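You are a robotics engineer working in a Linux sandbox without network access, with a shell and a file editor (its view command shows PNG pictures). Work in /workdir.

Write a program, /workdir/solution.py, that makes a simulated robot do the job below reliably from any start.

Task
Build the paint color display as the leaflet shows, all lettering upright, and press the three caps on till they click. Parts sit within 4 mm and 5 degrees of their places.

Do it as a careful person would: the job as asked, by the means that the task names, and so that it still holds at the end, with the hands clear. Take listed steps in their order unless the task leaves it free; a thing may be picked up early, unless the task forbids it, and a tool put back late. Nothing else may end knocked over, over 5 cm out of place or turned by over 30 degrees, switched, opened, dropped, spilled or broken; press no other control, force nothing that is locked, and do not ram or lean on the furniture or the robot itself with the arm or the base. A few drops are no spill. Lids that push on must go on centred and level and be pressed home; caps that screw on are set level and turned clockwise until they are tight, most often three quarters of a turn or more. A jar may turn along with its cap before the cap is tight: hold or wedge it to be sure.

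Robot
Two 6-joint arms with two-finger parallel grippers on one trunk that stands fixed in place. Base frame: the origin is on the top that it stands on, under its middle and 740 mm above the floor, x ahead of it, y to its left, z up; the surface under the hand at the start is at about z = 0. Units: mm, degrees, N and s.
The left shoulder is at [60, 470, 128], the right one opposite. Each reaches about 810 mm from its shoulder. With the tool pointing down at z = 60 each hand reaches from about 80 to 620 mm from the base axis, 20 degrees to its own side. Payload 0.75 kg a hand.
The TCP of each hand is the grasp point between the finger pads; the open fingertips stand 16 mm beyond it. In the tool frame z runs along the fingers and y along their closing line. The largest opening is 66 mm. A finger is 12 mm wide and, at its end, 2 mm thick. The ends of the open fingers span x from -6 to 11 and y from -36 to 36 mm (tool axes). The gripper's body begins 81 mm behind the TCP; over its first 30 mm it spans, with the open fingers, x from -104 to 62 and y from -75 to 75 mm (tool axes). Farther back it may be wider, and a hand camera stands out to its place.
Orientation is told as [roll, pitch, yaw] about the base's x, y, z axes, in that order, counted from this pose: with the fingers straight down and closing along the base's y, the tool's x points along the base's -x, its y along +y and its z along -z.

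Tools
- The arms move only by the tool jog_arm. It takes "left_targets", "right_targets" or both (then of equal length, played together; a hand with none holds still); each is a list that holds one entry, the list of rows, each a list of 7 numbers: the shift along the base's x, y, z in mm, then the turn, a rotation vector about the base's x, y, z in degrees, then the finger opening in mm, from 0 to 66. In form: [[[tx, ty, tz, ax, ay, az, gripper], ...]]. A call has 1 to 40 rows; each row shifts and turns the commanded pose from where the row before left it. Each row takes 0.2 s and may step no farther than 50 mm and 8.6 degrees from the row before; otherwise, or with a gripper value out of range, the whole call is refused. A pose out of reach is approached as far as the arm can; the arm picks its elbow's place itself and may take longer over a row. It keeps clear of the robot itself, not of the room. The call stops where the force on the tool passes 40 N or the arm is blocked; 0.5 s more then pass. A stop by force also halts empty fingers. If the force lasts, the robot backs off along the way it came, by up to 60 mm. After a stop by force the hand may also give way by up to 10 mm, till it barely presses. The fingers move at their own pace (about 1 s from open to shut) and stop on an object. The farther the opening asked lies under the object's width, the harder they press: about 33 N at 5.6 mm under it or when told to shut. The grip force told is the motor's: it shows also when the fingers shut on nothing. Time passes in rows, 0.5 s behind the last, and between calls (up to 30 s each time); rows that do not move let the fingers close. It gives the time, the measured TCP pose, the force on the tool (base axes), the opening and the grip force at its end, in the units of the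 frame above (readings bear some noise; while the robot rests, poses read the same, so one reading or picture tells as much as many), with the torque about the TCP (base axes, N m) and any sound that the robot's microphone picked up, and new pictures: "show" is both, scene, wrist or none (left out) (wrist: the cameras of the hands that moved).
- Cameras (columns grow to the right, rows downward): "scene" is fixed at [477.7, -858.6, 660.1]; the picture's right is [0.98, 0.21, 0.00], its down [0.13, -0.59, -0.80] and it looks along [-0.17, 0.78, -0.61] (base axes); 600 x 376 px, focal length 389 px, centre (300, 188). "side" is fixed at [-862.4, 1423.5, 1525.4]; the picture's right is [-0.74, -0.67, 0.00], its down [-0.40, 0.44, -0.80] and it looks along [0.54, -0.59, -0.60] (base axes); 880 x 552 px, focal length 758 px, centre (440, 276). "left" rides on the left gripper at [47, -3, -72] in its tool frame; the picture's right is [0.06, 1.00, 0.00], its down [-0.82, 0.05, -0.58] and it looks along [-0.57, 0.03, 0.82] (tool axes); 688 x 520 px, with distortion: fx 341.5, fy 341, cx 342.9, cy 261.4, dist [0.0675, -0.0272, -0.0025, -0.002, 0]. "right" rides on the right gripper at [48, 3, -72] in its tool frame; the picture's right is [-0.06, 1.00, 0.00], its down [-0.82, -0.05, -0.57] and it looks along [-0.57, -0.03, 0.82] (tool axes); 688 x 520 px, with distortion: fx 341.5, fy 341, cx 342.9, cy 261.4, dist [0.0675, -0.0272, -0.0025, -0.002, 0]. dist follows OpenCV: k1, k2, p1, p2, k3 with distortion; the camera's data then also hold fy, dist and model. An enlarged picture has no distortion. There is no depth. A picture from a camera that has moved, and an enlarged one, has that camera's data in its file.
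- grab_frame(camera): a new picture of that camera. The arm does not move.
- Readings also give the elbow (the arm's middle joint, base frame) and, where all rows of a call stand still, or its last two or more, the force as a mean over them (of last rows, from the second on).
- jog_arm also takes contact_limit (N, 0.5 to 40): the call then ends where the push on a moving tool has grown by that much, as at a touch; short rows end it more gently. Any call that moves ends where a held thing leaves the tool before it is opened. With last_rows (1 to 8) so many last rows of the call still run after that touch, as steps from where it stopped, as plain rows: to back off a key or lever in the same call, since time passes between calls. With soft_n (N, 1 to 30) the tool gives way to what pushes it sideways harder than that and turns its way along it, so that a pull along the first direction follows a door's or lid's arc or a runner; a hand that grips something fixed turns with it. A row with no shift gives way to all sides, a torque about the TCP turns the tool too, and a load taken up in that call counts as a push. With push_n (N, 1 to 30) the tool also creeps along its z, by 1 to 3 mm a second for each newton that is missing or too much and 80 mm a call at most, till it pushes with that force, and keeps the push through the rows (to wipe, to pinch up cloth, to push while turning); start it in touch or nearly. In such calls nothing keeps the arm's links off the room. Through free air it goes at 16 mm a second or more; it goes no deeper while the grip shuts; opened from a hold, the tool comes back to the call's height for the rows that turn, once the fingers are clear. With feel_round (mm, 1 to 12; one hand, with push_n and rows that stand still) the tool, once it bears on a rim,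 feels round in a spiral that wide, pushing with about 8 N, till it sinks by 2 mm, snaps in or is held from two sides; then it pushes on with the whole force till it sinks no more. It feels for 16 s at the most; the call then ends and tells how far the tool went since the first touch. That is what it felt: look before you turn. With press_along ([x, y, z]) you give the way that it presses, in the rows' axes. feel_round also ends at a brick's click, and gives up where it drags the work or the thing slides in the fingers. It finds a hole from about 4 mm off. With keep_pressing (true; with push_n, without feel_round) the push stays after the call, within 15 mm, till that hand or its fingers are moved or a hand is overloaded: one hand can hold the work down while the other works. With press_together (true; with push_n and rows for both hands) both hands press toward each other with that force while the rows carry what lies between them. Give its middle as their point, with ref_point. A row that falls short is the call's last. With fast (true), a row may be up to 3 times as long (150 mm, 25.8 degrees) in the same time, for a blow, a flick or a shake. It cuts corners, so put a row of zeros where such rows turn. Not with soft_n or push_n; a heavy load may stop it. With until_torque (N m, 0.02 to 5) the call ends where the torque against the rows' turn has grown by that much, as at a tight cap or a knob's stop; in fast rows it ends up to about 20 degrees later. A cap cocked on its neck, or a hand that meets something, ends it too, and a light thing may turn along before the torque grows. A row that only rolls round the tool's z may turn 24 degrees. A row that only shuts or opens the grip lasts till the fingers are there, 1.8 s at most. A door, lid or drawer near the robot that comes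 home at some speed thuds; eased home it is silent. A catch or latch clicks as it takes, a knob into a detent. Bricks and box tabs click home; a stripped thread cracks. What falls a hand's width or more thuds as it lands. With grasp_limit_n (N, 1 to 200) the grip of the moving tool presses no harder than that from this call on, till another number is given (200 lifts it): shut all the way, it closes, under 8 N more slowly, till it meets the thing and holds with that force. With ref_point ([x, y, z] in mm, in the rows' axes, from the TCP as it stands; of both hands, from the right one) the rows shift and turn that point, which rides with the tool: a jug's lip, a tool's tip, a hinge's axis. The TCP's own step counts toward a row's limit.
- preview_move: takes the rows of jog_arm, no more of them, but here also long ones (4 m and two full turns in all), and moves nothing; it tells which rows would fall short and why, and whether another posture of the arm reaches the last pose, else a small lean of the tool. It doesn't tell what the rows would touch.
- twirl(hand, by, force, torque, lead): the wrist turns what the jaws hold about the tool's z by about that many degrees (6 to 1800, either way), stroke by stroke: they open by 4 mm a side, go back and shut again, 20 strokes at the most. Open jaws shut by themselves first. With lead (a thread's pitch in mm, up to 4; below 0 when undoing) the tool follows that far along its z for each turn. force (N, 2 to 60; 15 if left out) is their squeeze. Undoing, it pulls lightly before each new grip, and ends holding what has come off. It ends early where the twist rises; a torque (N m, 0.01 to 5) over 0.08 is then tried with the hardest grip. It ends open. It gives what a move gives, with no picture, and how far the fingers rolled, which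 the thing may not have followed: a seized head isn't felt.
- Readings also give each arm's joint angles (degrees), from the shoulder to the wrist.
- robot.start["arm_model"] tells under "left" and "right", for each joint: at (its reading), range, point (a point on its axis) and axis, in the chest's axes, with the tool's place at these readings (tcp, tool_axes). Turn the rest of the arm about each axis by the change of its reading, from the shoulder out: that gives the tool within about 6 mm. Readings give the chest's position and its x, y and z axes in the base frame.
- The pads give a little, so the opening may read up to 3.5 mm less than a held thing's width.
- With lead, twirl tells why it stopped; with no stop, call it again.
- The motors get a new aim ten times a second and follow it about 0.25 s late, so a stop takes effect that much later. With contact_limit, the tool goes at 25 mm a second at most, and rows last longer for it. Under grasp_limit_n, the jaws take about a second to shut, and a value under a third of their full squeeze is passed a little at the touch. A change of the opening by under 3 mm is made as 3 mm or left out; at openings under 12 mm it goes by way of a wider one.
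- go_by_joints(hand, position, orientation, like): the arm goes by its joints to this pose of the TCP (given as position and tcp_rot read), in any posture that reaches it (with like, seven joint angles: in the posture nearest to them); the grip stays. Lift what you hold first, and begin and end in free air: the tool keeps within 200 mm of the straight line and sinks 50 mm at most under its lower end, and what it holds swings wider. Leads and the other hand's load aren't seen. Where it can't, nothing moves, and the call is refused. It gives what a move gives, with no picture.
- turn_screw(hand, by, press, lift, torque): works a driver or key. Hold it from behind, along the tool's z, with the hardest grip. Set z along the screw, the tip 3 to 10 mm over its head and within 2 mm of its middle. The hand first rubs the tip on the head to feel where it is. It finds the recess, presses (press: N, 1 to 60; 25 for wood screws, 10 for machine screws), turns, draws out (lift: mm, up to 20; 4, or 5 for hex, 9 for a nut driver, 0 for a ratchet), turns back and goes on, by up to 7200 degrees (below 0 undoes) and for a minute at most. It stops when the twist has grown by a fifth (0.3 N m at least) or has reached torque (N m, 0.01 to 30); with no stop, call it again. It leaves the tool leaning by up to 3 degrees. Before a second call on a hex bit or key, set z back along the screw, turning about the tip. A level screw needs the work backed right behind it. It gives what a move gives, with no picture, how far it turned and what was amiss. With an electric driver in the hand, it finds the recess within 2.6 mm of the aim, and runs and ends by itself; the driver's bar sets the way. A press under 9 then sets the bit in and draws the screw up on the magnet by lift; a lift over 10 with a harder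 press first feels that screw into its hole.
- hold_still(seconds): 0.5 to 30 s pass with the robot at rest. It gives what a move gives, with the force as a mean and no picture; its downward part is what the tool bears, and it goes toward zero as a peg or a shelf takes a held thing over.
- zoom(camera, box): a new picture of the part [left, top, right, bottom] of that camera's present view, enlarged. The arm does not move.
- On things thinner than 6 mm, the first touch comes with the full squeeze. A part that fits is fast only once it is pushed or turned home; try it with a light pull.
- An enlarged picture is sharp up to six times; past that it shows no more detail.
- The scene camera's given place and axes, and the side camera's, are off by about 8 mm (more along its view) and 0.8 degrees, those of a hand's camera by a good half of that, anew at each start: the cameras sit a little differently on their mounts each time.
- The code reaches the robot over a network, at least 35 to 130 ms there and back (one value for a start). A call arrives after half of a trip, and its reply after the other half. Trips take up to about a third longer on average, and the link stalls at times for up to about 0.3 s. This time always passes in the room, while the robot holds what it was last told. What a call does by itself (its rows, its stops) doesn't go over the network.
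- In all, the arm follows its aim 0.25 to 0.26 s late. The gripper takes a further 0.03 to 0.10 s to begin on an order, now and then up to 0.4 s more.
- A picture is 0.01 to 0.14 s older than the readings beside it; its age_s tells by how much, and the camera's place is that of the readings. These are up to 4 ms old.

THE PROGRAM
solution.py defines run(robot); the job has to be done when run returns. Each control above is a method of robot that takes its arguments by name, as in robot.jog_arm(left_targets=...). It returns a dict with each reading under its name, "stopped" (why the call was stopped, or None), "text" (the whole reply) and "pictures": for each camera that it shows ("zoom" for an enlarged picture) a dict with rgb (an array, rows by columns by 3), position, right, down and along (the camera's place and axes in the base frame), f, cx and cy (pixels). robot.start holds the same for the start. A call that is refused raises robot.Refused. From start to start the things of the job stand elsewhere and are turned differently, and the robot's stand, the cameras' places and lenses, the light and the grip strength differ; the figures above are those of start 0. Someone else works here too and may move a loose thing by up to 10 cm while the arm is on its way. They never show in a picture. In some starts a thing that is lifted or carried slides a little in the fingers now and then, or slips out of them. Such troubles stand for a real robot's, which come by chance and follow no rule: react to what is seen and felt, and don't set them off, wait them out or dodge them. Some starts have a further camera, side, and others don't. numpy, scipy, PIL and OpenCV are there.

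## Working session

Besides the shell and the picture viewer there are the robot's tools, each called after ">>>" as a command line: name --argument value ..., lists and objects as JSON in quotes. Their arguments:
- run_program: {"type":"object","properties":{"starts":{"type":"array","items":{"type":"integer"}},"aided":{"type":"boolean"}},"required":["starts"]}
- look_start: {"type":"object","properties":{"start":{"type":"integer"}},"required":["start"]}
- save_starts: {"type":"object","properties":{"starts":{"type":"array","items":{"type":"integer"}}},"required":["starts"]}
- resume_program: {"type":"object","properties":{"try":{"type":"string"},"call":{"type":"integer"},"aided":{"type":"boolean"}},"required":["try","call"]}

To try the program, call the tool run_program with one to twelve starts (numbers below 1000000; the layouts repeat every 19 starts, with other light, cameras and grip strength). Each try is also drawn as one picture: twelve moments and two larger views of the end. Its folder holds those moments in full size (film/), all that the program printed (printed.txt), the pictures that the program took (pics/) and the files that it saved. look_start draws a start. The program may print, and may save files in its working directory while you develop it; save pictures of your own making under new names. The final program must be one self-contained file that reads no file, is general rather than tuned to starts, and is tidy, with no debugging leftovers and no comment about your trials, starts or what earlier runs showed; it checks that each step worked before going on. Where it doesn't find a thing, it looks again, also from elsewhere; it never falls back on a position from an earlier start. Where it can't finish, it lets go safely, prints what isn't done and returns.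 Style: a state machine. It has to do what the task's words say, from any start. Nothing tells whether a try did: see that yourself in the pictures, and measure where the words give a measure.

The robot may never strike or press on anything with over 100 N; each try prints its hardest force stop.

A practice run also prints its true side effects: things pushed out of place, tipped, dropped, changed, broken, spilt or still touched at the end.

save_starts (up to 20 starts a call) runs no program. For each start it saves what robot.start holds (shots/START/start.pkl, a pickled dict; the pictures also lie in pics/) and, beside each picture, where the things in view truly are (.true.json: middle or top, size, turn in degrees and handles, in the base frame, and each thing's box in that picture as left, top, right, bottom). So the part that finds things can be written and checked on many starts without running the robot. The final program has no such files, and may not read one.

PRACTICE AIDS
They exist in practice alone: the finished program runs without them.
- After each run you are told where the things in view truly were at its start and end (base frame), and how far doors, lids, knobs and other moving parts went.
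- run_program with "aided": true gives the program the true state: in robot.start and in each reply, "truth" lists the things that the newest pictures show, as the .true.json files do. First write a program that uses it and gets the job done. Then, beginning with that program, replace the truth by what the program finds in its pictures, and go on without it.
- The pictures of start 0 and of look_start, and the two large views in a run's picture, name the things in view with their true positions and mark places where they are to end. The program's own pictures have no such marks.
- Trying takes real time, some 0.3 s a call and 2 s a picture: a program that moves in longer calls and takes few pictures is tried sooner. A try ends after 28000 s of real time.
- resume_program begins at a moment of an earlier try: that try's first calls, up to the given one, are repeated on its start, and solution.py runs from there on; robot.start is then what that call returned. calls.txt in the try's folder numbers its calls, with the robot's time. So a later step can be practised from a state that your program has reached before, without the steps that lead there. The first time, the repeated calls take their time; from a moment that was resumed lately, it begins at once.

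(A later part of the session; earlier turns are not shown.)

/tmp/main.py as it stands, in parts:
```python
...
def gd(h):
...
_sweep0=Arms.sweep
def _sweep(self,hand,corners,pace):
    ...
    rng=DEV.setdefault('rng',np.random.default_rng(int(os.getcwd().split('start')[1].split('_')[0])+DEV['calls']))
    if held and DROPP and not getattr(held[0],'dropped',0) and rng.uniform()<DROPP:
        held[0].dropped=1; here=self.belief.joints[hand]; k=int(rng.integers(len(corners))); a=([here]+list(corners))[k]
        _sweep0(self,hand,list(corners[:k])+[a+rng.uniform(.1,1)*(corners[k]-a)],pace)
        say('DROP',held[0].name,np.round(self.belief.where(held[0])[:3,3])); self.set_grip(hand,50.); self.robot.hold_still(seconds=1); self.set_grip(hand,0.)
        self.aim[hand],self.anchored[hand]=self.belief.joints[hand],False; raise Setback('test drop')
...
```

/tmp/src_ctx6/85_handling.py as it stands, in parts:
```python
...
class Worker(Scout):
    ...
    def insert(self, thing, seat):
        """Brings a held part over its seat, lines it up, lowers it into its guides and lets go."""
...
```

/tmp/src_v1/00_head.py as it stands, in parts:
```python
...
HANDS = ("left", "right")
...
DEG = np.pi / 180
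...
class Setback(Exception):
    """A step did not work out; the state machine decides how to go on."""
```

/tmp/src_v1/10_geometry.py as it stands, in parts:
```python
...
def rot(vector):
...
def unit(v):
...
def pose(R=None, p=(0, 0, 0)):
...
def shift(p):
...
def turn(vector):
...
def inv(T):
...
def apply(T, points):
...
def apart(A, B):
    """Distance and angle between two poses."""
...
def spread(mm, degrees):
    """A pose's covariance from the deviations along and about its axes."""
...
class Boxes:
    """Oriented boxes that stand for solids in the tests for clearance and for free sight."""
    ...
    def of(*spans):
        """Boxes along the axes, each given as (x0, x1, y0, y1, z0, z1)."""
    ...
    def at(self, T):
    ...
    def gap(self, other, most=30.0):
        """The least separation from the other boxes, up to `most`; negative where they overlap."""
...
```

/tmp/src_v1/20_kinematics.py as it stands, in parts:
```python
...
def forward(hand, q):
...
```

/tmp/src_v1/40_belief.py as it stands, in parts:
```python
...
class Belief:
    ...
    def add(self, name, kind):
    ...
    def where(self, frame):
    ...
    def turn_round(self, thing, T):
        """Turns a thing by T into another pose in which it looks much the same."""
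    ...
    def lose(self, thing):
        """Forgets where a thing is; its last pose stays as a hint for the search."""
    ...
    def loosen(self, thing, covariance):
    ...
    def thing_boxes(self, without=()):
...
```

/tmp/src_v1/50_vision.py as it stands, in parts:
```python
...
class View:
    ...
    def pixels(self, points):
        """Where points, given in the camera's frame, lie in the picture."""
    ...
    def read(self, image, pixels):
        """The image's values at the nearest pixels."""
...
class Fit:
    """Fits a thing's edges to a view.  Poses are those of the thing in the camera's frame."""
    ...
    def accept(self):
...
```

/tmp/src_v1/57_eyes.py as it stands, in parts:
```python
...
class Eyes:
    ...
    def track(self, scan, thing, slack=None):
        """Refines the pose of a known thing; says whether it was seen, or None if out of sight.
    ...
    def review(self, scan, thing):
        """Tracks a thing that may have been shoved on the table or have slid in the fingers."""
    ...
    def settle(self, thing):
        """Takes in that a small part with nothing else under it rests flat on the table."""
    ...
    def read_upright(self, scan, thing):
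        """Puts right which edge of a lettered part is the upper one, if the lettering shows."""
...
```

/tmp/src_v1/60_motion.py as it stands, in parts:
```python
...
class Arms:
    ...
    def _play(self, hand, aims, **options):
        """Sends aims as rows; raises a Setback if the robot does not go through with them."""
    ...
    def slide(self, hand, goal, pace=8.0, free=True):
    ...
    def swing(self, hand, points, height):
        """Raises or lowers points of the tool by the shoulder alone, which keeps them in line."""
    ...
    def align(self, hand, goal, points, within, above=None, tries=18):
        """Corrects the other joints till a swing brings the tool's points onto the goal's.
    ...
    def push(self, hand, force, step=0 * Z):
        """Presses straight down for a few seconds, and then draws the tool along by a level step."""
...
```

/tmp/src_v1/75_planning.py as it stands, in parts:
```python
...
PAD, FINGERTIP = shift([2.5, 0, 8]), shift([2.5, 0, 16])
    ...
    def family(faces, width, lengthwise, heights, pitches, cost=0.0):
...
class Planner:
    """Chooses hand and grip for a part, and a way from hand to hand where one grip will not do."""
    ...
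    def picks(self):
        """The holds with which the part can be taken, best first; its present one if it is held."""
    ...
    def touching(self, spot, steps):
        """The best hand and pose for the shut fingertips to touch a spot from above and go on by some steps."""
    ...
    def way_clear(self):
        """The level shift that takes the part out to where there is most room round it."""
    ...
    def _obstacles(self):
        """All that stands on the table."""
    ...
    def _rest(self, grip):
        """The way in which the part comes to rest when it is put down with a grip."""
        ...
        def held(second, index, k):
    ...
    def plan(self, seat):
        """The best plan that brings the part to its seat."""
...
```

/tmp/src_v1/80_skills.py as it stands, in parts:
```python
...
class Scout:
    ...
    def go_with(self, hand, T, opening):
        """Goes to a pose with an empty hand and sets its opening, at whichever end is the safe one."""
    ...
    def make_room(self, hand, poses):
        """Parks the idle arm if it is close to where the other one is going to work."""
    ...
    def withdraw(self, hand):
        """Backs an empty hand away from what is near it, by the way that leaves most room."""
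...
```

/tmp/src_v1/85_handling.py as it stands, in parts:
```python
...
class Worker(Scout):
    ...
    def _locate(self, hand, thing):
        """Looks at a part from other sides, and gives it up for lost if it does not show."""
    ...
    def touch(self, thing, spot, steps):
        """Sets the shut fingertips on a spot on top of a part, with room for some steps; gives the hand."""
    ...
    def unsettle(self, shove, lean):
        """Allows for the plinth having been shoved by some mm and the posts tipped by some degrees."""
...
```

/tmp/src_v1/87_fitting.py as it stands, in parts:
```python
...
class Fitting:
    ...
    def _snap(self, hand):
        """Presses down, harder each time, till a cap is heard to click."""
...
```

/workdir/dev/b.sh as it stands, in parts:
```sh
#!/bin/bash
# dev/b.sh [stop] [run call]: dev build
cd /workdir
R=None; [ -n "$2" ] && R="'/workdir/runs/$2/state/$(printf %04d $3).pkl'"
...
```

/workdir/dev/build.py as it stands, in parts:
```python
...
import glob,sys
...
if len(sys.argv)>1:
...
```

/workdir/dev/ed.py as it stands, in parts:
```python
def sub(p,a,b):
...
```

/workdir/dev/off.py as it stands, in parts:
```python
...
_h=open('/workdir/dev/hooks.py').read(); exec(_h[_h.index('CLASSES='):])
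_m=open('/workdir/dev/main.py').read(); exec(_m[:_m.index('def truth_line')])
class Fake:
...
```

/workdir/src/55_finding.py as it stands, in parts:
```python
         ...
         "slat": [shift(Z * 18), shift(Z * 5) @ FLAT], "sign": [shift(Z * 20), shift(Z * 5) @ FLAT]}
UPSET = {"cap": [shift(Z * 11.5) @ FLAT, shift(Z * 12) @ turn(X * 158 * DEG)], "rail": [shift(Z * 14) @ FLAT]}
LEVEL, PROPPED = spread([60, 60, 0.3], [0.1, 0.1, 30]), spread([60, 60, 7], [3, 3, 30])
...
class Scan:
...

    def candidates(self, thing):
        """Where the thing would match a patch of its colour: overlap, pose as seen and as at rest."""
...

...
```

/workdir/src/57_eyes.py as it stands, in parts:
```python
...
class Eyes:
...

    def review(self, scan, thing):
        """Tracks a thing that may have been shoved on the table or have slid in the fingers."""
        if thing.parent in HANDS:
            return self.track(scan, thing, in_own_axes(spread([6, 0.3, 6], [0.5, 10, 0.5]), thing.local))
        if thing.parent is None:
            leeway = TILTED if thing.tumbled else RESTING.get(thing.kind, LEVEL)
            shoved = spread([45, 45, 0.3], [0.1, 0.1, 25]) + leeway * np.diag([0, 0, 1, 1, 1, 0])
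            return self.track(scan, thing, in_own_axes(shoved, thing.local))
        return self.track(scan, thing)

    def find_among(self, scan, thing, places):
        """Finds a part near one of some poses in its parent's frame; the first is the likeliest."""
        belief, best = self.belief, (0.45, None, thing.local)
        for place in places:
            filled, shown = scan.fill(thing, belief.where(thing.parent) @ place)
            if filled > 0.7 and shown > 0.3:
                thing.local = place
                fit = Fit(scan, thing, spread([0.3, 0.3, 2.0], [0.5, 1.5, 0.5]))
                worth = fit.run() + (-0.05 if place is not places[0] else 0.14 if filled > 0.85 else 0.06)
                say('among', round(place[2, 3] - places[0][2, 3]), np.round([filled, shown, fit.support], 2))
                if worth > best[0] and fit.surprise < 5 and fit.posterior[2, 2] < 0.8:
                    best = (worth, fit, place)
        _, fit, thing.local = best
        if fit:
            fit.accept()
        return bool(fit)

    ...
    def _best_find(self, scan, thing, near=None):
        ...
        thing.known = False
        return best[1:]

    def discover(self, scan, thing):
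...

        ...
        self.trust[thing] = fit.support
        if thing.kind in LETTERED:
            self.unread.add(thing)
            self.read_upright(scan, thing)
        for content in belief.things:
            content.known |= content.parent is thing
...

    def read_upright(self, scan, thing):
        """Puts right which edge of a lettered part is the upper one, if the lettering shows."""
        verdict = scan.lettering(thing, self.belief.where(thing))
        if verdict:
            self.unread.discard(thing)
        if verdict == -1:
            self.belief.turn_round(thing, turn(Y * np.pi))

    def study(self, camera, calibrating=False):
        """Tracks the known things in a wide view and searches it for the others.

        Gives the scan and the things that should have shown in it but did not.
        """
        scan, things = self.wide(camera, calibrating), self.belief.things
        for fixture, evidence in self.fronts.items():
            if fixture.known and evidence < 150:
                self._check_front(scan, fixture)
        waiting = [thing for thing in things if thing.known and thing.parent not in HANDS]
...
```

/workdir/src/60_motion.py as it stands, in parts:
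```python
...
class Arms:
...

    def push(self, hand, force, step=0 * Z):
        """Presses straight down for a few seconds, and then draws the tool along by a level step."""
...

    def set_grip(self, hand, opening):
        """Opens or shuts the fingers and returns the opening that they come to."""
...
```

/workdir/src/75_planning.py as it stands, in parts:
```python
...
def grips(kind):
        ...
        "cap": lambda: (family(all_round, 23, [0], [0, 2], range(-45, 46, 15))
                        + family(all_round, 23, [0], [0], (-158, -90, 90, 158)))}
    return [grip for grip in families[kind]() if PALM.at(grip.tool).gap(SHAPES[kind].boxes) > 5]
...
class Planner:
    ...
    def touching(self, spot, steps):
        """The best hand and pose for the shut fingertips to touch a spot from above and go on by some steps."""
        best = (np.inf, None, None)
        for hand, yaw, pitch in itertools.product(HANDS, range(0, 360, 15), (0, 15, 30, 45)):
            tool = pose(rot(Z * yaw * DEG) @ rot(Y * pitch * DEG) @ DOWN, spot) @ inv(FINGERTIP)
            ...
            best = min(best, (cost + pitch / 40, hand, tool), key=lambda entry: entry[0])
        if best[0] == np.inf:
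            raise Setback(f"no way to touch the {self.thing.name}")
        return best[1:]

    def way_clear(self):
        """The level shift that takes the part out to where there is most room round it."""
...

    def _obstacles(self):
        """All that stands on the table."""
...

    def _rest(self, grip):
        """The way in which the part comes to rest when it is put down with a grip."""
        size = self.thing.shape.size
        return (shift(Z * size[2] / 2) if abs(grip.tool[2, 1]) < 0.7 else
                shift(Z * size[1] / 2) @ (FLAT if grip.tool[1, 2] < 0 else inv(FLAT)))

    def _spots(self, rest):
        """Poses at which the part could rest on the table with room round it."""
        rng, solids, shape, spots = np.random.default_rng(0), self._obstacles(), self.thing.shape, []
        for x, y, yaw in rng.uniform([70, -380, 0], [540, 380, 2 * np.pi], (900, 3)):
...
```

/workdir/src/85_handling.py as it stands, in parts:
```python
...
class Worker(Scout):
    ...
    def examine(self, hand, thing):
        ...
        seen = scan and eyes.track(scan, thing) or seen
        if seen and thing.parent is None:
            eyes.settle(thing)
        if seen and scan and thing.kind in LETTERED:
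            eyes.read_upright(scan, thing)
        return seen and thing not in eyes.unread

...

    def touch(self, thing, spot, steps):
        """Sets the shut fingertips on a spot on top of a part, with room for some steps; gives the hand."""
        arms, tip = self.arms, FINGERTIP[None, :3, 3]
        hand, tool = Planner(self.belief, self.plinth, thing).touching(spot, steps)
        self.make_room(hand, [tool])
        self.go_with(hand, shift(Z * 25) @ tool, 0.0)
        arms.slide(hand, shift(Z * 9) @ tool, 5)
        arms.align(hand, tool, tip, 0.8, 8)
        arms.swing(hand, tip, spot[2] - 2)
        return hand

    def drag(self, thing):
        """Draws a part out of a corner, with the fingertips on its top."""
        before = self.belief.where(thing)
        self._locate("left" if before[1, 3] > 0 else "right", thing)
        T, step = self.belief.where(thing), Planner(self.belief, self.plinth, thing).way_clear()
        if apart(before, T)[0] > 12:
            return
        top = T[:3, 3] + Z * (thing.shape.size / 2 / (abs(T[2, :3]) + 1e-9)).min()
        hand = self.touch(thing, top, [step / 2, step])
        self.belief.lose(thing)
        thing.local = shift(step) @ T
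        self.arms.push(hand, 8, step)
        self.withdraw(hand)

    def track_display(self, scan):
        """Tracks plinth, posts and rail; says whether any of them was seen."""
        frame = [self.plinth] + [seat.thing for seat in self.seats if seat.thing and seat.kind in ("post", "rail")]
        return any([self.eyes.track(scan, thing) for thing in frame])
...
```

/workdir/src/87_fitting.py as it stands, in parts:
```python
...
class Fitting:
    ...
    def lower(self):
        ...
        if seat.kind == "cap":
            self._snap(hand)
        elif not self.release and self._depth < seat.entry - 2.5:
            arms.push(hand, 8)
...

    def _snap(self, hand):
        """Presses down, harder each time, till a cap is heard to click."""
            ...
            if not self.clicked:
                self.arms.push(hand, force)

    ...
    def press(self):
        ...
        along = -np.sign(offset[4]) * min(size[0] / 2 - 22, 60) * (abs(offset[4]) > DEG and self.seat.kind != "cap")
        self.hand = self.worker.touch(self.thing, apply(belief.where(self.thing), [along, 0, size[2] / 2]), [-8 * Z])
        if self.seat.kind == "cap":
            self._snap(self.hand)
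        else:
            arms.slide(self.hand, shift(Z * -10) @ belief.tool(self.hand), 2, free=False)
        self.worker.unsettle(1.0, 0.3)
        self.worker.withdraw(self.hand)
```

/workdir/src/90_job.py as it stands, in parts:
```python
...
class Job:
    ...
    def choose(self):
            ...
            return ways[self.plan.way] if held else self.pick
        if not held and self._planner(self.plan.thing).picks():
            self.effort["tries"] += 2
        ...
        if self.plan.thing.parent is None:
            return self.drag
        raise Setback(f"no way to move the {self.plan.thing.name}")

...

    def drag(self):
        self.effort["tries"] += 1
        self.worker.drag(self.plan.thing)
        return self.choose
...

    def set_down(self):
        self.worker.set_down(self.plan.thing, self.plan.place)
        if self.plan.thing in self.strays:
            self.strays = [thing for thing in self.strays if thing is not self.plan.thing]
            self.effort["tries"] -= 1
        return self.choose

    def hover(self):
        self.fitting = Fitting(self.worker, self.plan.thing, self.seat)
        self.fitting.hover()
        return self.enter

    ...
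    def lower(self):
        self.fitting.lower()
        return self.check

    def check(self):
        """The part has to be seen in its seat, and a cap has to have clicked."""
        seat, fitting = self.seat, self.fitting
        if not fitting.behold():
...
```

```bash
cd /workdir; cp -r src /tmp/src_v1b; cat > /tmp/e.py <<'E'
exec(open('/workdir/dev/ed.py').read())
# --- hole of a cap, roll of a post
sub('55','UPSET = {"cap": [shift(Z * 11.5) @ FLAT, shift(Z * 12) @ turn(X * 158 * DEG)], "rail": [shift(Z * 14) @ FLAT]}',
         'UPSET = {"cap": [shift(Z * 11.5) @ FLAT], "rail": [shift(Z * 14) @ FLAT]}')
sub('55','''    def candidates(self, thing):''','''    def hole(self, middle):
        """The way from a cap's middle to its hole, if that shows as a dark disc in a lighter ring; else None."""
        view, middle = self.view, apply(inv(self.eye), middle)
        ways = unit(np.random.default_rng(0).normal(size=(4000, 3)))
        ways = ways[ways @ unit(middle) < -0.3]
        across, angles = unit(np.cross(ways, middle)), np.arange(16)[:, None, None] * np.pi / 8
        ring = np.cos(angles) * across + np.sin(angles) * np.cross(ways, across)
        inner, outer = (view.pixels(middle + 11.5 * ways + radius * ring) for radius in (3.0, 6.3))
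        brightness = view.tints[..., 2]
        contrast = (view.read(brightness, outer) - view.read(brightness, inner)) * view.read(view.valid, outer)
        contrast = np.percentile(contrast, 15, axis=0)
        return self.eye[:3, :3] @ ways[contrast.argmax()] if contrast.max() > 0.2 else None

    def candidates(self, thing):''')
cut('57','    def review(self, scan, thing):','    def find_among','''    def review(self, scan, thing):
        """Tracks a thing that may have been shoved on the table or have slid in the fingers."""
        if thing.parent in HANDS:
            slack = spread([6, 0.3, 6], [0.5, 10, 0.5])
        elif thing.parent is None:
            leeway = TILTED if thing.tumbled else RESTING.get(thing.kind, LEVEL)
            slack = spread([45, 45, 0.3], [0.1, 0.1, 25]) + leeway * np.diag([0, 0, 1, 1, 1, 0])
        else:
            return self.track(scan, thing)
        seen = self.track(scan, thing, in_own_axes(slack, thing.local))
        return self._rolled(scan, thing) if seen is False and thing.kind == "post" else seen

    def _rolled(self, scan, post):
        """Turns a post a quarter round if it is plainly seen so; says whether it is."""
        fits = []
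        for way in (1, -1):
            fits.append(Fit(scan, post, spread(1.5, 1.5)))
            self.belief.turn_round(post, turn(Z * way * 90 * DEG))
        if fits[1].run() < max(fits[0].run() + 0.15, 0.58):
            return False
        self.belief.turn_round(post, turn(Z * 90 * DEG))
        fits[1].accept()
        return True

''')
sub('57','''        if thing.kind in LETTERED:
            self.unread.add(thing)
            self.read_upright(scan, thing)
''','''        if thing.kind in LETTERED:
            self.unread.add(thing)
        self.read_upright(scan, thing)
''')
cut('57','    def read_upright(self','    def study','''    def read_upright(self, scan, thing):
        """Puts right which way up a part is, if its lettering or its hole shows."""
        belief, T = self.belief, self.belief.where(thing)
        verdict = scan.lettering(thing, T) if thing.kind in LETTERED else None
        if verdict:
            self.unread.discard(thing)
        if verdict == -1:
            belief.turn_round(thing, turn(Y * np.pi))
        way = scan.hole(T[:3, 3]) if thing.kind == "cap" and thing.parent is None else None
        if way is not None and way @ T[:3, 2] > -0.97:
            across = unit(np.cross(way, T[:3, 1]))
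            belief.turn_round(thing, pose(T[:3, :3].T @ np.c_[across, np.cross(across, way), -way]))
            belief.loosen(thing, spread(3, 5))
            thing.tumbled = True
            self.track(scan, thing)

''')
sub('85','''        if seen and thing.parent is None:
            eyes.settle(thing)
        if seen and scan and thing.kind in LETTERED:
            eyes.read_upright(scan, thing)
''','''        if seen and scan:
            eyes.read_upright(scan, thing)
        if seen and thing.parent is None:
            eyes.settle(thing)
''')
# --- caps that lie or stand on their heads
sub('75','''                        + family(all_round, 23, [0], [0], (-158, -90, 90, 158)))}''',
'''                        + family(all_round, 23, [0], [0], (-135, -90, -68, 68, 90, 135, 158, 180, 202), -1.25))}''')
cut('75','    def way_clear(self):','    def _obstacles','''    def shoves(self):
        """Ways to push the part to where there is room round it, best first: where the fingertips start, their step."""
        T, solids = self.belief.where(self.thing), self._obstacles()
        boxes, tip = self.thing.shape.boxes.at(T), Boxes.of((-1, 1) * 3)

        def worth(step):
            gaps = np.array([boxes.at(shift(step * share)).gap(solids, 45) for share in np.linspace(0, 1, 9)])
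            astray = np.maximum(abs(T[:2, 3] + step[:2] - [300, 0]) - [240, 520], 0).sum()
            return gaps[-1] + 10 * min(gaps.min() - min(gaps[0], 0), 0) - 0.08 * np.linalg.norm(step) - astray

        ways = [rot(Z * angle * DEG) @ X for angle in range(0, 360, 15) if boxes.gap(solids) > -7]
        steps = [max((way * far for far in (30, 50, 75, 110, 150)), key=worth) for way in ways]
        for step in sorted(steps, key=worth, reverse=True)[:12]:
            run_ups = (unit(step) * far for far in itertools.count(12, 3))
            run_up = next(run_up for run_up in run_ups if tip.at(shift(T[:3, 3] - run_up)).gap(boxes) > 10)
            yield T[:3, 3] - run_up + 2 * Z, step + 12 * unit(step)

''')
cut('75','    def _rest(self, grip):','    def _spots','''    def _rest(self, grip):
        """The way in which the part comes to rest when it is put down with a grip."""
        size, along = self.thing.shape.size, grip.tool[:3, 2]
        if self.thing.kind == "cap" and along[2] > -0.6:
            return shift(Z * size[0] / 2) @ turn(Y * 90 * DEG) @ turn(Z * -np.arctan2(along[1], along[0]))
        return (shift(Z * size[2] / 2) if abs(grip.tool[2, 1]) < 0.7 else
                shift(Z * size[1] / 2) @ (FLAT if grip.tool[1, 2] < 0 else inv(FLAT)))

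''')
sub('75','''        """The best hand and pose for the shut fingertips to touch a spot from above and go on by some steps."""
        best = (np.inf, None, None)
''','''        """The best hand and pose, if any, for the shut fingertips to come down on a spot and go on by some steps."""
        best = (np.inf, None, None)
''')
sub('75','''        if best[0] == np.inf:
            raise Setback(f"no way to touch the {self.thing.name}")
        return best[1:]''','''        return best[1:]''')
cut('85','    def touch(self','    def track_display','''    def touch(self, thing, spot, steps):
        """Sets the shut fingertips down on a spot, with room for some steps; gives the hand, or None if none can."""
        arms, tip = self.arms, FINGERTIP[None, :3, 3]
        hand, tool = Planner(self.belief, self.plinth, thing).touching(spot, steps)
        if hand:
            self.make_room(hand, [tool])
            self.go_with(hand, shift(Z * 25) @ tool, 0.0)
            arms.slide(hand, shift(Z * 9) @ tool, 5)
            arms.align(hand, tool, tip, 0.8, 8)
            arms.swing(hand, tip, spot[2] - 2)
        return hand

    def shove(self, thing):
        """Pushes a part out of a corner, with the shut fingertips against its side."""
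        belief, before = self.belief, self.belief.where(thing)
        self._locate("left" if before[1, 3] > 0 else "right", thing)
        if apart(before, belief.where(thing))[0] > 12:
            return
        for spot, step in Planner(belief, self.plinth, thing).shoves():
            hand = self.touch(thing, spot, [step / 3, step * 2 / 3, step])
            if hand:
                belief.lose(thing)
                thing.local = shift(step) @ thing.local
                self.arms.slide(hand, shift(step) @ belief.tool(hand), 4, free=False)
                return self.withdraw(hand)
        raise Setback(f"no way to move the {thing.name}")

''')
sub('87','''        self.hand = self.worker.touch(self.thing, apply(belief.where(self.thing), [along, 0, size[2] / 2]), [-8 * Z])
''','''        hand = self.worker.touch(self.thing, apply(belief.where(self.thing), [along, 0, size[2] / 2]), [-8 * Z])
        if not hand:
            raise Setback(f"no way to press the {self.seat.name}")
        self.hand = hand
''')
sub('87','''            self._snap(self.hand)
        else:
            arms.slide(self.hand, shift(Z * -10) @ belief.tool(self.hand), 2, free=False)
        self.worker.unsettle(1.0, 0.3)
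        self.worker.withdraw(self.hand)''','''            self._snap()
        else:
            arms.slide(hand, shift(Z * -10) @ belief.tool(hand), 2, free=False)
        self.worker.unsettle(1.0, 0.3)
        self.worker.withdraw(hand)''')
sub('87','            self._snap(hand)\n','            self._snap()\n')
sub('87','def _snap(self, hand):','def _snap(self):')
sub('87','self.arms.push(hand, force)','self.arms.push(self.hand, force)')
cut('60','    def push(self','    def set_grip','''    def push(self, hand, force):
        """Presses straight down for a few seconds."""
        self._play(hand, [self.aim[hand]] * 14, push_n=force, press_along=[0, 0, -1])
        self.aim[hand], self.anchored[hand] = self.belief.joints[hand], False

''')
sub('90','''        if not held and self._planner(self.plan.thing).picks():''','''        if not held and self._aside(self.plan.thing).cost < np.inf:''')
sub('90','return self.drag\n','return self.shove\n')
sub('90','''    def drag(self):
        self.effort["tries"] += 1
        self.worker.drag(self.plan.thing)''','''    def shove(self):
        self.effort["tries"] += 1
        self.worker.shove(self.plan.thing)''')
cut('90','    def set_down(self):','    def hover','''    def set_down(self):
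        thing = self.plan.thing
        self.worker.set_down(thing, self.plan.place)
        if thing in self.strays:
            self.strays = [stray for stray in self.strays if stray is not thing]
            self.effort["tries"] -= 1
        if thing.kind == "cap" and (self.failed or thing.local[2, 2] < 0.9):
            self.belief.lose(thing)    # it may have rolled or tipped
        return self.choose

''')
sub('90','''                return self.check
        return self.choose if''','''                return self.check
            self.effort["fittings"] += 1
            if self.effort["fittings"] % 3 == 0 and self._held() and fitting.seat.kind != "post":
                self.strays.insert(0, fitting.thing)    # to be looked at and gripped anew
        return self.choose if''')
E
python /tmp/e.py; sed -n '/^class Boxes/,/^def /p' src/10_geometry.py | head -60; cat > /tmp/t.py <<'E'
exec(open('/workdir/dev/off.py').read())
job=state('043_start133',840); b=job.belief
for t in b.things:
    if t.kind=='cap': print(t.known,t.parent,b.where(t)[:3,3],b.where(t)[:3,2])
cap=[t for t in job._loose() if t.kind=='cap'][0]; seat=job.seat
t0=time.time(); p=job._planner(cap).plan(seat); print(p.cost,p.way,gd(p.first),gd(p.second),time.time()-t0)
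t0=time.time(); p=job._aside(cap); print('aside',p.cost,p.way,gd(p.first),gd(p.second),time.time()-t0)
rng=np.random.default_rng(1); job.failed=[]
for tilt in (90,117,158,180):
  for k in range(5):
    while True:
        T=pose(rot(Z*rng.uniform(0,7))@rot(X*tilt*DEG),[rng.uniform(100,520),rng.uniform(-400,400),11.5])
        if cap.shape.boxes.at(T).gap(b.thing_boxes([cap]))>25: break
    cap.local=T; t0=time.time(); p=job._planner(cap).plan(seat); print(tilt,T[:2,3].round(),round(p.cost,1),p.way,gd(p.first),gd(p.second),round(time.time()-t0), '' if p.cost<np.inf else ('picks',len(job._planner(cap).picks()),'aside',job._aside(cap).cost))
E
python /tmp/t.py
```

```text
class Boxes:
    """Oriented boxes that stand for solids in the tests for clearance and for free sight."""

    def __init__(self, centre, axes, half):
        self.centre, self.axes, self.half = centre, axes, half

    @staticmethod
    def of(*spans):
        """Boxes along the axes, each given as (x0, x1, y0, y1, z0, z1)."""
        s = np.array(spans, float).reshape(-1, 3, 2)
        return Boxes(s.mean(2), np.tile(np.eye(3), (len(s), 1, 1)), abs(s[..., 1] - s[..., 0]) / 2)

    @staticmethod
    def join(groups):
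        groups = list(groups) or [Boxes.of()]
        return Boxes(*(np.concatenate([getattr(g, field) for g in groups])
                       for field in ("centre", "axes", "half")))

    def at(self, T):
        return Boxes(apply(T, self.centre), T[:3, :3] @ self.axes, self.half)

    def grown(self, margin):
        return Boxes(self.centre, self.axes, np.maximum(self.half + margin, 0.05))

    def reach(self):
        return (abs(self.axes) * self.half[:, None]).sum(2)

    def gap(self, other, most=30.0):
        """The least separation from the other boxes, up to `most`; negative where they overlap."""
        between = other.centre[None] - self.centre[:, None]
        i, j = np.nonzero((abs(between) < self.reach()[:, None] + other.reach()[None] + most).all(2))
        if not len(i):
            return most
        a, b = self.half[i], other.half[j]
        back = self.axes[i].transpose(0, 2, 1)
        R, t = back @ other.axes[j], (back @ between[i, j][..., None])[..., 0]
        A = abs(R)
        own = abs(t) - a - (A * b[:, None]).sum(2)
        theirs = abs((R * t[..., None]).sum(1)) - b - (A * a[..., None]).sum(1)
        u, v = [1, 2, 0], [2, 0, 1]
        crossed = (abs(t[:, v, None] * R[:, u] - t[:, u, None] * R[:, v])
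                   - a[:, u, None] * A[:, v] - a[:, v, None] * A[:, u]
                   - b[:, None, u] * A[:, :, v] - b[:, None, v] * A[:, :, u])
        sine = np.sqrt(np.maximum(1 - R * R, 1e-9))
        crossed = np.where(sine > 0.02, crossed / sine, -np.inf).max((1, 2))
        return min(most, np.maximum(np.maximum(own.max(1), theirs.max(1)), crossed).min())

    def hide(self, eye, points, slack=1.0):
        """Which points lie more than `slack` behind the surface of a box, seen from the eye."""
        low, high = np.minimum(points.min(0), eye), np.maximum(points.max(0), eye)
        near = (abs(self.centre - (low + high) / 2) < self.reach() + (high - low) / 2).all(1)
        axes, half = self.axes[near], self.half[near, None]
        origin = ((eye - self.centre[near])[:, None] @ axes)
        rays = points - eye
        step = unit(rays)[None] @ axes
        step = np.where(abs(step) < 1e-9, 1e-9, step)
        first, second = (-half - origin) / step, (half - origin) / step
        enter, leave = np.minimum(first, second).max(2), np.maximum(first, second).min(2)
        return ((enter < leave) & (enter > 0) & (enter < np.linalg.norm(rays, axis=1) - slack)).any(0)
state 0840.pkl
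True None [273.67  11.57  11.32] [0.46 0.89 0.  ]
False None [393.85 -42.16 237.46] [-0.01 -0.02  1.  ]
True <__main__.Frame object at 0x7fef96dfe3c0> [394.13  60.89 187.34] [-0.  0.  1.]
3.9057873321954677 table Lx0p90 Lx0p68 4.304157018661499
aside 1.8769930144303548 table Lx0p90 Lx0p90 1.5291261672973633
90 [231. -61.] 3.9 table Rx0p90 Rx0p68 5 
90 [272.  40.] 3.9 table Lx0p90 Rx0p68 5 
90 [156. -78.] 3.9 table Rx0p90 Lx0p68 4 
90 [210. 200.] 3.9 table Lx0p90 Lx0p68 4 
90 [167. 376.] 2.7 seat Lx0p68skew  2 
117 [149.  99.] 2.2 seat Lx0p68skew  1 
117 [209. 272.] 3.6 seat Lx0p68skew  6 
117 [180. 242.] 1.9 seat Lx0p68skew  1 
117 [134. 284.] 1.9 seat Lx0p68skew  1 
117 [103. 117.] 1.9 seat Lx0p68skew  1 
158 [163. -14.] 4.9 table Rx0p45 Rx0p68 7 
158 [278.  72.] 4.9 table Lx0p45 Lx0p68 6 
158 [126. 260.] 4.9 table Lx0p45 Rx0p68 6 
158 [ 258. -147.] 4.9 table Rx0p45 Lx0p68 6 
158 [175. -83.] 4.9 table Rx0p45 Rx0p68 7 
180 [210. -63.] inf seat   10 ('picks', 98, 'aside', np.float64(2.583322987436008))
180 [ 328. -243.] 4.6 table Rx0p45 Rx0p68 5 
180 [ 202. -195.] 4.6 table Lx0p45 Rx0p68 5 
180 [208. 211.] 4.6 table Lx0p45 Lx0p68 5 
180 [154. -99.] inf seat   10 ('picks', 99, 'aside', np.float64(2.583318916419417))
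```

```bash
cd /workdir; cat > /tmp/e.py <<'E'
exec(open('/workdir/dev/ed.py').read())
sub('75','''                        + family(all_round, 23, [0], [0], (-135, -90, -68, 68, 90, 135, 158, 180, 202), -1.25))}''',
'''                        + family(all_round, 23, [0], [0], (-90, 90), -1.25)
                        + family(all_round, 23, [0], [0], (-158, -135, -68, 68, 135, 158, 180)))}''')
sub('57','if thing.kind == "cap" and thing.parent is None else None','if thing.kind == "cap" and thing.tumbled else None')
sub('57','            thing.tumbled = True\n','')
sub('/workdir/dev/main.py','''    if held and DROPP and not getattr(held[0],'dropped',0) and rng.uniform()<DROPP:
        held[0].dropped=1; here=self.belief.joints[hand]; k=int(rng.integers(len(corners))); a=([here]+list(corners))[k]
        _sweep0(self,hand,list(corners[:k])+[a+rng.uniform(.1,1)*(corners[k]-a)],pace)
''','''    if held and DROPP and not getattr(held[0],'dropped',0) and self.belief.tool(hand)[2,3]<(150 if held[0].kind!='post' else 230) and rng.uniform()<DROPP:
        held[0].dropped=1; a=self.belief.joints[hand]; far=apart(forward(hand,a),forward(hand,corners[0]))[0]
        _sweep0(self,hand,[a+min(1,rng.uniform(2,55)/(far+1))*(corners[0]-a)],pace)
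''')
E
python /tmp/e.py; python /tmp/t.py | tail -22; for r in 119:680:700 127:815:835 129:245:262; do IFS=: read s a b <<<$r; grep STATE runs/043_start$s/printed.txt | awk -F'[][ ]' -v a=$a -v b=$b '$2>=a && $2<=b'; done
```

```text
4.36445810212974 table Lx0p90 Lx0p45 4.465084791183472
aside 1.8769930144303548 table Lx0p90 Lx0p90 1.3988275527954102
90 [231. -61.] 4.3 table Rx0p90 Lx0p45 4 
90 [272.  40.] 4.3 table Lx0p90 Lx0p45 4 
90 [156. -78.] 4.3 table Rx0p90 Lx0p45 4 
90 [210. 200.] 4.3 table Lx0p90 Lx0p45 4 
90 [167. 376.] 2.9 seat Lx0p45skew  2 
117 [149.  99.] 3.5 seat Lx0p68skew  6 
117 [209. 272.] 4.9 seat Lx0p68skew  5 
117 [180. 242.] 3.1 seat Lx0p68skew  6 
117 [134. 284.] 3.2 seat Lx0p68skew  5 
117 [103. 117.] 3.1 seat Lx0p68skew  5 
158 [163. -14.] 5.7 table Rx0p45 Rx0p45 9 
158 [278.  72.] 5.7 table Lx0p45 Lx0p45 8 
158 [126. 260.] 5.7 table Lx0p45 Lx0p45 7 
158 [ 258. -147.] 5.7 table Rx0p45 Rx0p45 7 
158 [175. -83.] 5.7 table Rx0p45 Rx0p45 8 
180 [210. -63.] inf seat   14 ('picks', 561, 'aside', np.float64(2.9583236626509977))
180 [ 328. -243.] 5.4 table Rx0p45 Rx0p45 7 
180 [ 202. -195.] 5.4 table Lx0p45 Lx0p45 7 
180 [208. 211.] 5.4 table Lx0p45 Lx0p45 7 
180 [154. -99.] inf seat   15 ('picks', 534, 'aside', np.float64(2.9583182412044344))
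[683 1411s] STATE recover 10 pink cpu 175
[686 1411s] STATE search 10 pink cpu 175
[692 1420s] STATE drag 10 pink cpu 188
[816 1741s] STATE hover 13 cap cap 0.3 Rx0p30 seat  cpu 226
[822 1754s] STATE recover 13 cap cpu 227
[825 1754s] STATE search 13 cap cpu 228
[831 1762s] STATE pick 13 cap cap 0.4 Rx0p15 seat  cpu 233
[255 470s] STATE hover 2 post post 0.1 Rx0p75 seat  cpu 80
```

```bash
cd /workdir; grep -n "def shove\|def shoves\|def hole\|def _rolled\|fittings\|(-90, 90), -1.25" src/*.py | cut -c1-140; grep -n "rng.uniform(2,55)" dev/main.py | cut -c1-80; dev/b.sh 3 043_start129 255; python -c "import ast;ast.parse(open('solution.py').read())" && grep -n '^STOP=' solution.py
```

```text
src/55_finding.py:132:    def hole(self, middle):
src/57_eyes.py:114:    def _rolled(self, scan, post):
src/75_planning.py:41:                        + family(all_round, 23, [0], [0], (-90, 90), -1.25)
src/75_planning.py:161:    def shoves(self):
src/85_handling.py:147:    def shove(self, thing):
src/90_job.py:136:    def shove(self):
src/90_job.py:216:            self.effort["fittings"] += 1
src/90_job.py:217:            if self.effort["fittings"] % 3 == 0 and self._held() and fitting.seat.kind != "post":
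43:        _sweep0(self,hand,[a+min(1,rng.uniform(2,55)/(far+1))*(corners[0]-a)]
2802 lines
2747:STOP=3; RESUME='/workdir/runs/043_start129/state/0255.pkl'; DROPP=0
```

>>> resume_program --try "043_start129" --call 255 --aided true

```text
start 129: the program ran to its end; ended at 607 s after 63 calls; force stops 0; side effects: none; picture: runs/044_start129/film.png
truly, at the start (base frame, mm): display plinth middle [216.0, -173.0, 17.0], turned -66.0 degrees; title sign middle [476.0, -85.0, 16.0], turned 65.0 degrees; top rail middle [181.0, 108.0, 6.0], turned 84.0 degrees; grooved post middle [430.0, -225.0, 93.0], turned -94.0 degrees; grooved post middle [426.0, -291.0, 93.0], turned -94.0 degrees; grooved post middle [422.0, -357.0, 93.0], turned -94.0 degrees; red sample slat middle [376.0, 135.0, 5.0], turned 175.0 degrees; orange sample slat middle [179.0, 337.0, 16.0], turned -16.0 degrees; yellow sample slat middle [274.0, 144.0, 16.0], turned 129.0 degrees; white sample slat middle [374.0, 450.0, 16.0], turned -40.0 degrees; black sample slat middle [484.0, 191.0, 16.0], turned 179.0 degrees; blue sample slat middle [394.0, 68.0, 16.0], turned 106.0 degrees; green sample slat middle [473.0, 371.0, 16.0], turned -85.0 degrees; pink sample slat middle [269.0, 35.0, 16.0], turned -67.0 degrees; china post cap middle [286.0, -398.0, 12.0], turned 179.0 degrees; china post cap middle [185.0, -367.0, 12.0], turned -122.0 degrees
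truly, at the end (base frame, mm): display plinth middle [217.0, -173.0, 17.0], turned -66.0 degrees; title sign middle [476.0, -85.0, 16.0], turned 65.0 degrees; top rail middle [181.0, 108.0, 6.0], turned 84.0 degrees; grooved post middle [188.0, -76.0, 99.0], turned -66.0 degrees; grooved post middle [270.0, -259.0, 99.0], turned -66.0 degrees; grooved post middle [229.0, -167.0, 99.0], turned -66.0 degrees; red sample slat middle [376.0, 135.0, 5.0], turned 175.0 degrees; orange sample slat middle [179.0, 337.0, 16.0], turned -16.0 degrees; yellow sample slat middle [274.0, 144.0, 16.0], turned 129.0 degrees; white sample slat middle [374.0, 450.0, 16.0], turned -40.0 degrees; black sample slat middle [484.0, 191.0, 16.0], turned 179.0 degrees; blue sample slat middle [394.0, 68.0, 16.0], turned 106.0 degrees; green sample slat middle [473.0, 371.0, 16.0], turned -85.0 degrees; pink sample slat middle [269.0, 35.0, 16.0], turned -67.0 degrees; china post cap middle [286.0, -398.0, 12.0], turned 179.0 degrees; china post cap middle [185.0, -367.0, 12.0], turned -122.0 degrees
```

```bash
cd /workdir; grep -v '^ *$' runs/044_start129/printed.txt | grep -E 'STATE|in hand|CHECK|^[a-z]' | cut -c1-120; dev/b.sh 14 043_start127 825; grep -n '^STOP=' solution.py
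```

```text
[255 0s] STATE hover 2 post post 0.1 Rx0p75 seat  cpu 1
[266 497s] in hand [  0.21 -11.05   8.74] [-86.69  -0.4   23.  ]
the post has slid in the fingers
[266 497s] STATE recover 2 post cpu 4
[269 497s] STATE set_down 2 post post 0.0 Rx0p75 table Rx0p60 cpu 5
[276 515s] STATE pick 2 post post 0.2 Rx0p30 seat  cpu 6
[290 551s] STATE hover 2 post post 0.0 Rx0p30 seat  cpu 7
[302 583s] in hand [-0.35 -0.12  0.79] [-0.16 -0.33  0.05]
[317 607s] STATE check 2 post cpu 11
[318 607s] CHECK [-0.08  0.33 -0.1  -0.19 -0.18  0.01]
2802 lines
2747:STOP=14; RESUME='/workdir/runs/043_start127/state/0825.pkl'; DROPP=0
```

>>> resume_program --try "043_start127" --call 825 --aided true

```text
start 127: the program ran to its end; ended at 2102 s after 129 calls; force stops 0; side effects: none; picture: runs/045_start127/film.png
truly, at the start (base frame, mm): display plinth middle [251.0, -14.0, 17.0], turned -92.0 degrees; title sign middle [60.0, -195.0, 16.0], turned -153.0 degrees; top rail middle [83.0, -16.0, 6.0], turned -89.0 degrees; grooved post middle [390.0, -230.0, 93.0], turned -102.0 degrees; grooved post middle [376.0, -294.0, 93.0], turned -102.0 degrees; grooved post middle [362.0, -359.0, 93.0], turned -102.0 degrees; red sample slat middle [497.0, 355.0, 16.0], turned -29.0 degrees; orange sample slat middle [119.0, 219.0, 16.0], turned 89.0 degrees; yellow sample slat middle [53.0, 230.0, 16.0], turned 67.0 degrees; white sample slat middle [153.0, 65.0, 16.0], turned -98.0 degrees; black sample slat middle [481.0, 244.0, 16.0], turned -3.0 degrees; blue sample slat middle [350.0, -20.0, 16.0], turned 102.0 degrees; green sample slat middle [283.0, 449.0, 16.0], turned -37.0 degrees; pink sample slat middle [142.0, -63.0, 16.0], turned 106.0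 degrees; china post cap middle [421.0, -483.0, 12.0], turned -128.0 degrees; china post cap middle [159.0, -153.0, 12.0], turned -64.0 degrees
truly, at the end (base frame, mm): display plinth middle [251.0, -14.0, 17.0], turned -92.0 degrees; title sign middle [48.0, -176.0, 4.0], turned -146.0 degrees; top rail middle [265.0, -15.0, 170.0], turned -92.0 degrees; grooved post middle [265.0, -15.0, 99.0], turned 88.0 degrees; grooved post middle [261.0, -115.0, 99.0], turned 88.0 degrees; grooved post middle [269.0, 85.0, 99.0], turned -92.0 degrees; red sample slat middle [267.0, 34.0, 50.0], turned 88.0 degrees; orange sample slat middle [267.0, 35.0, 82.0], turned -93.0 degrees; yellow sample slat middle [267.0, 34.0, 114.0], turned -92.0 degrees; white sample slat middle [267.0, 34.0, 146.0], turned -92.0 degrees; black sample slat middle [263.0, -65.0, 50.0], turned -92.0 degrees; blue sample slat middle [263.0, -65.0, 82.0], turned 87.0 degrees; green sample slat middle [263.0, -66.0, 114.0], turned 88.0 degrees; pink sample slat middle [263.0, -66.0, 146.0], turned 88.0 degrees; china post cap middle [269.0, 85.0, 188.0], turned 134.0 degrees; china post cap middle [184.0, -172.0, 11.0], turned -130.0 degrees
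```

```bash
cd /workdir; grep -v '^ *$' runs/045_start127/printed.txt | grep -E 'STATE|in hand|CHECK|REFOUND|SOUND|Trace|Error|^[a-z]' | cut -c1-130
```

```text
[825 0s] STATE search 13 cap cpu 1
[831 1762s] REFOUND cap [ 111. -179.   17.] t174 nearest ('title sign', [48.0, -176.0, 4.0], 90)
[831 1762s] STATE pick 13 cap cap 5.3 Rx0p45 table Rx0p45 cpu 14
[841 1798s] STATE set_down 13 cap cap 3.5 Rx1p45 table Rx0p45 cpu 21
[850 1825s] STATE shove 13 cap cpu 28
[855 1837s] REFOUND cap [ 214. -171.   12.] t124 nearest ('china post cap', [219.0, -170.0, 11.0], 119)
[856 1837s] STATE pick 13 cap cap 4.5 Rx0p90 table Rx0p45 cpu 45
[867 1878s] STATE set_down 13 cap cap 3.0 Rx-0p90 table Rx0p45 cpu 52
[875 1905s] STATE shove 13 cap cpu 65
[880 1931s] REFOUND cap [ 485. -334.   12.] t90 nearest ('china post cap', [219.0, -170.0, 11.0], 119)
[889 1956s] STATE pick 13 cap cap 4.2 Rx0p90 table Rx0p45 cpu 79
[899 1982s] STATE set_down 13 cap cap 3.1 Rx0p90 table Rx0p45 cpu 86
[906 2005s] STATE search 13 cap cpu 86
[911 2011s] REFOUND cap [ 175. -171.    8.] t134 nearest ('china post cap', [184.0, -172.0, 11.0], 119)
[915 2020s] REFOUND cap [ 465. -372.   11.] t90 nearest ('grooved post', [261.0, -115.0, 99.0], 0)
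[915 2020s] STATE pick 13 cap cap 3.7 Rx0p68skew seat  cpu 100
[929 2056s] STATE hover 13 cap cap 0.7 Rx-0p68 seat  cpu 101
[938 2079s] in hand [-0.22  0.01 -0.27] [-0.04  0.43 -0.1 ]
[950 2097s] SOUND heard snap
[953 2102s] STATE check 13 cap cpu 103
[954 2102s] CHECK [ 0.07  0.03  0.61  0.07 -0.1   0.02]
```

```bash
cd /workdir; cat > /tmp/e.py <<'E'
exec(open('/workdir/dev/ed.py').read())
sub('90','''            self.belief.lose(thing)    # it may have rolled or tipped
''','''            self.belief.lose(thing)    # it may have rolled or tipped
            return self.search
''')
E
python /tmp/e.py; sed -n '/def set_down/,/def hover/p' src/90_job.py; dev/b.sh 11 043_start119 686; grep -n '^STOP=' solution.py
```

```text
    def set_down(self):
        thing = self.plan.thing
        self.worker.set_down(thing, self.plan.place)
        if thing in self.strays:
            self.strays = [stray for stray in self.strays if stray is not thing]
            self.effort["tries"] -= 1
        if thing.kind == "cap" and (self.failed or thing.local[2, 2] < 0.9):
            self.belief.lose(thing)    # it may have rolled or tipped
            return self.search
        return self.choose

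    def hover(self):
2803 lines
2748:STOP=11; RESUME='/workdir/runs/043_start119/state/0686.pkl'; DROPP=0
```

>>> resume_program --try "043_start119" --call 686 --aided true

```text
start 119: the program ran to its end; ended at 1716 s after 125 calls; force stops 0; side effects: none; picture: runs/046_start119/film.png
truly, at the start (base frame, mm): display plinth middle [398.0, -163.0, 17.0], turned -88.0 degrees; title sign middle [174.0, -246.0, 12.0], turned 102.0 degrees; top rail middle [175.0, -189.0, 6.0], turned 139.0 degrees; grooved post middle [485.0, -357.0, 93.0], turned -96.0 degrees; grooved post middle [478.0, -423.0, 93.0], turned -96.0 degrees; grooved post middle [471.0, -488.0, 93.0], turned -96.0 degrees; red sample slat middle [326.0, 336.0, 16.0], turned -106.0 degrees; orange sample slat middle [486.0, 145.0, 16.0], turned -131.0 degrees; yellow sample slat middle [205.0, -64.0, 16.0], turned -16.0 degrees; white sample slat middle [292.0, 224.0, 22.0], turned -90.0 degrees; black sample slat middle [456.0, 21.0, 16.0], turned 164.0 degrees; blue sample slat middle [141.0, 45.0, 16.0], turned 140.0 degrees; green sample slat middle [235.0, 52.0, 16.0], turned -103.0 degrees; pink sample slat middle [141.0, 130.0, 16.0], turned 134.0 degrees; china post cap middle [443.0, -564.0, 12.0], turned -169.0 degrees; china post cap middle [249.0, -325.0, 12.0], turned 94.0 degrees
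truly, at the end (base frame, mm): display plinth middle [398.0, -163.0, 17.0], turned -88.0 degrees; title sign middle [174.0, -246.0, 12.0], turned 102.0 degrees; top rail middle [175.0, -189.0, 6.0], turned 139.0 degrees; grooved post middle [410.0, -62.0, 99.0], turned -88.0 degrees; grooved post middle [413.0, -162.0, 99.0], turned -88.0 degrees; grooved post middle [415.0, -262.0, 99.0], turned -88.0 degrees; red sample slat middle [411.0, -112.0, 50.0], turned 91.0 degrees; orange sample slat middle [412.0, -111.0, 82.0], turned 91.0 degrees; yellow sample slat middle [412.0, -113.0, 114.0], turned -88.0 degrees; white sample slat middle [412.0, -112.0, 146.0], turned -89.0 degrees; black sample slat middle [414.0, -213.0, 50.0], turned 92.0 degrees; blue sample slat middle [414.0, -213.0, 82.0], turned -88.0 degrees; green sample slat middle [414.0, -211.0, 114.0], turned -89.0 degrees; pink sample slat middle [414.0, -213.0, 146.0], turned 91.0 degrees; china post cap middle [443.0, -564.0, 12.0], turned -169.0 degrees; china post cap middle [249.0, -325.0, 12.0], turned 94.0 degrees
```

```bash
cd /workdir; grep -v '^ *$' runs/046_start119/printed.txt | grep -E 'STATE|in hand|CHECK|REFOUND|SOUND|STOPPED|Trace|Error|^[a-z]' | cut -c1-130
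```

```text
[686 0s] STATE search 10 pink cpu 1
[692 1420s] REFOUND pink [ 382. -171.   39.] t91 nearest ('pink sample slat', [383.0, -174.0, 39.0], 90)
[692 1420s] STATE shove 10 pink cpu 13
[705 1472s] STATE search 10 pink cpu 21
[710 1478s] REFOUND pink [ 373. -135.   39.] t91 nearest ('pink sample slat', [375.0, -138.0, 39.0], 90)
[710 1478s] STATE shove 10 pink cpu 32
[714 1495s] REFOUND pink [ 374. -135.   38.] t89 nearest ('pink sample slat', [375.0, -138.0, 39.0], 90)
[724 1528s] STATE search 10 pink cpu 41
[729 1534s] REFOUND pink [ 332. -189.   17.] t177 nearest ('pink sample slat', [375.0, -138.0, 39.0], 90)
[729 1534s] STATE pick 10 pink pink 9.5 Rx25p0skew air LEx-15p30 cpu 49
[748 1574s] STATE hand_over 10 pink pink 7.2 Rx25p0 air LEx-15p30 cpu 53
[763 1614s] STATE hand_over 10 pink pink 2.9 LEx-15p29 air Rx20p12 cpu 57
[777 1649s] STATE hover 10 pink pink 0.4 Rx22p11 seat  cpu 58
[792 1690s] in hand [0.03 0.15 0.12] [ 0.25 -0.11 -0.02]
[807 1710s] STATE check 10 pink cpu 63
[811 1716s] CHECK [-0.    0.    0.48 -0.44  0.12  0.02]
```

```bash
cd /workdir; DROPP=0.16 dev/b.sh; grep -n '^STOP=' solution.py; cp -r src /tmp/src_v2
```

```text
2803 lines
2748:STOP=99; RESUME=None; DROPP=0.16
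```

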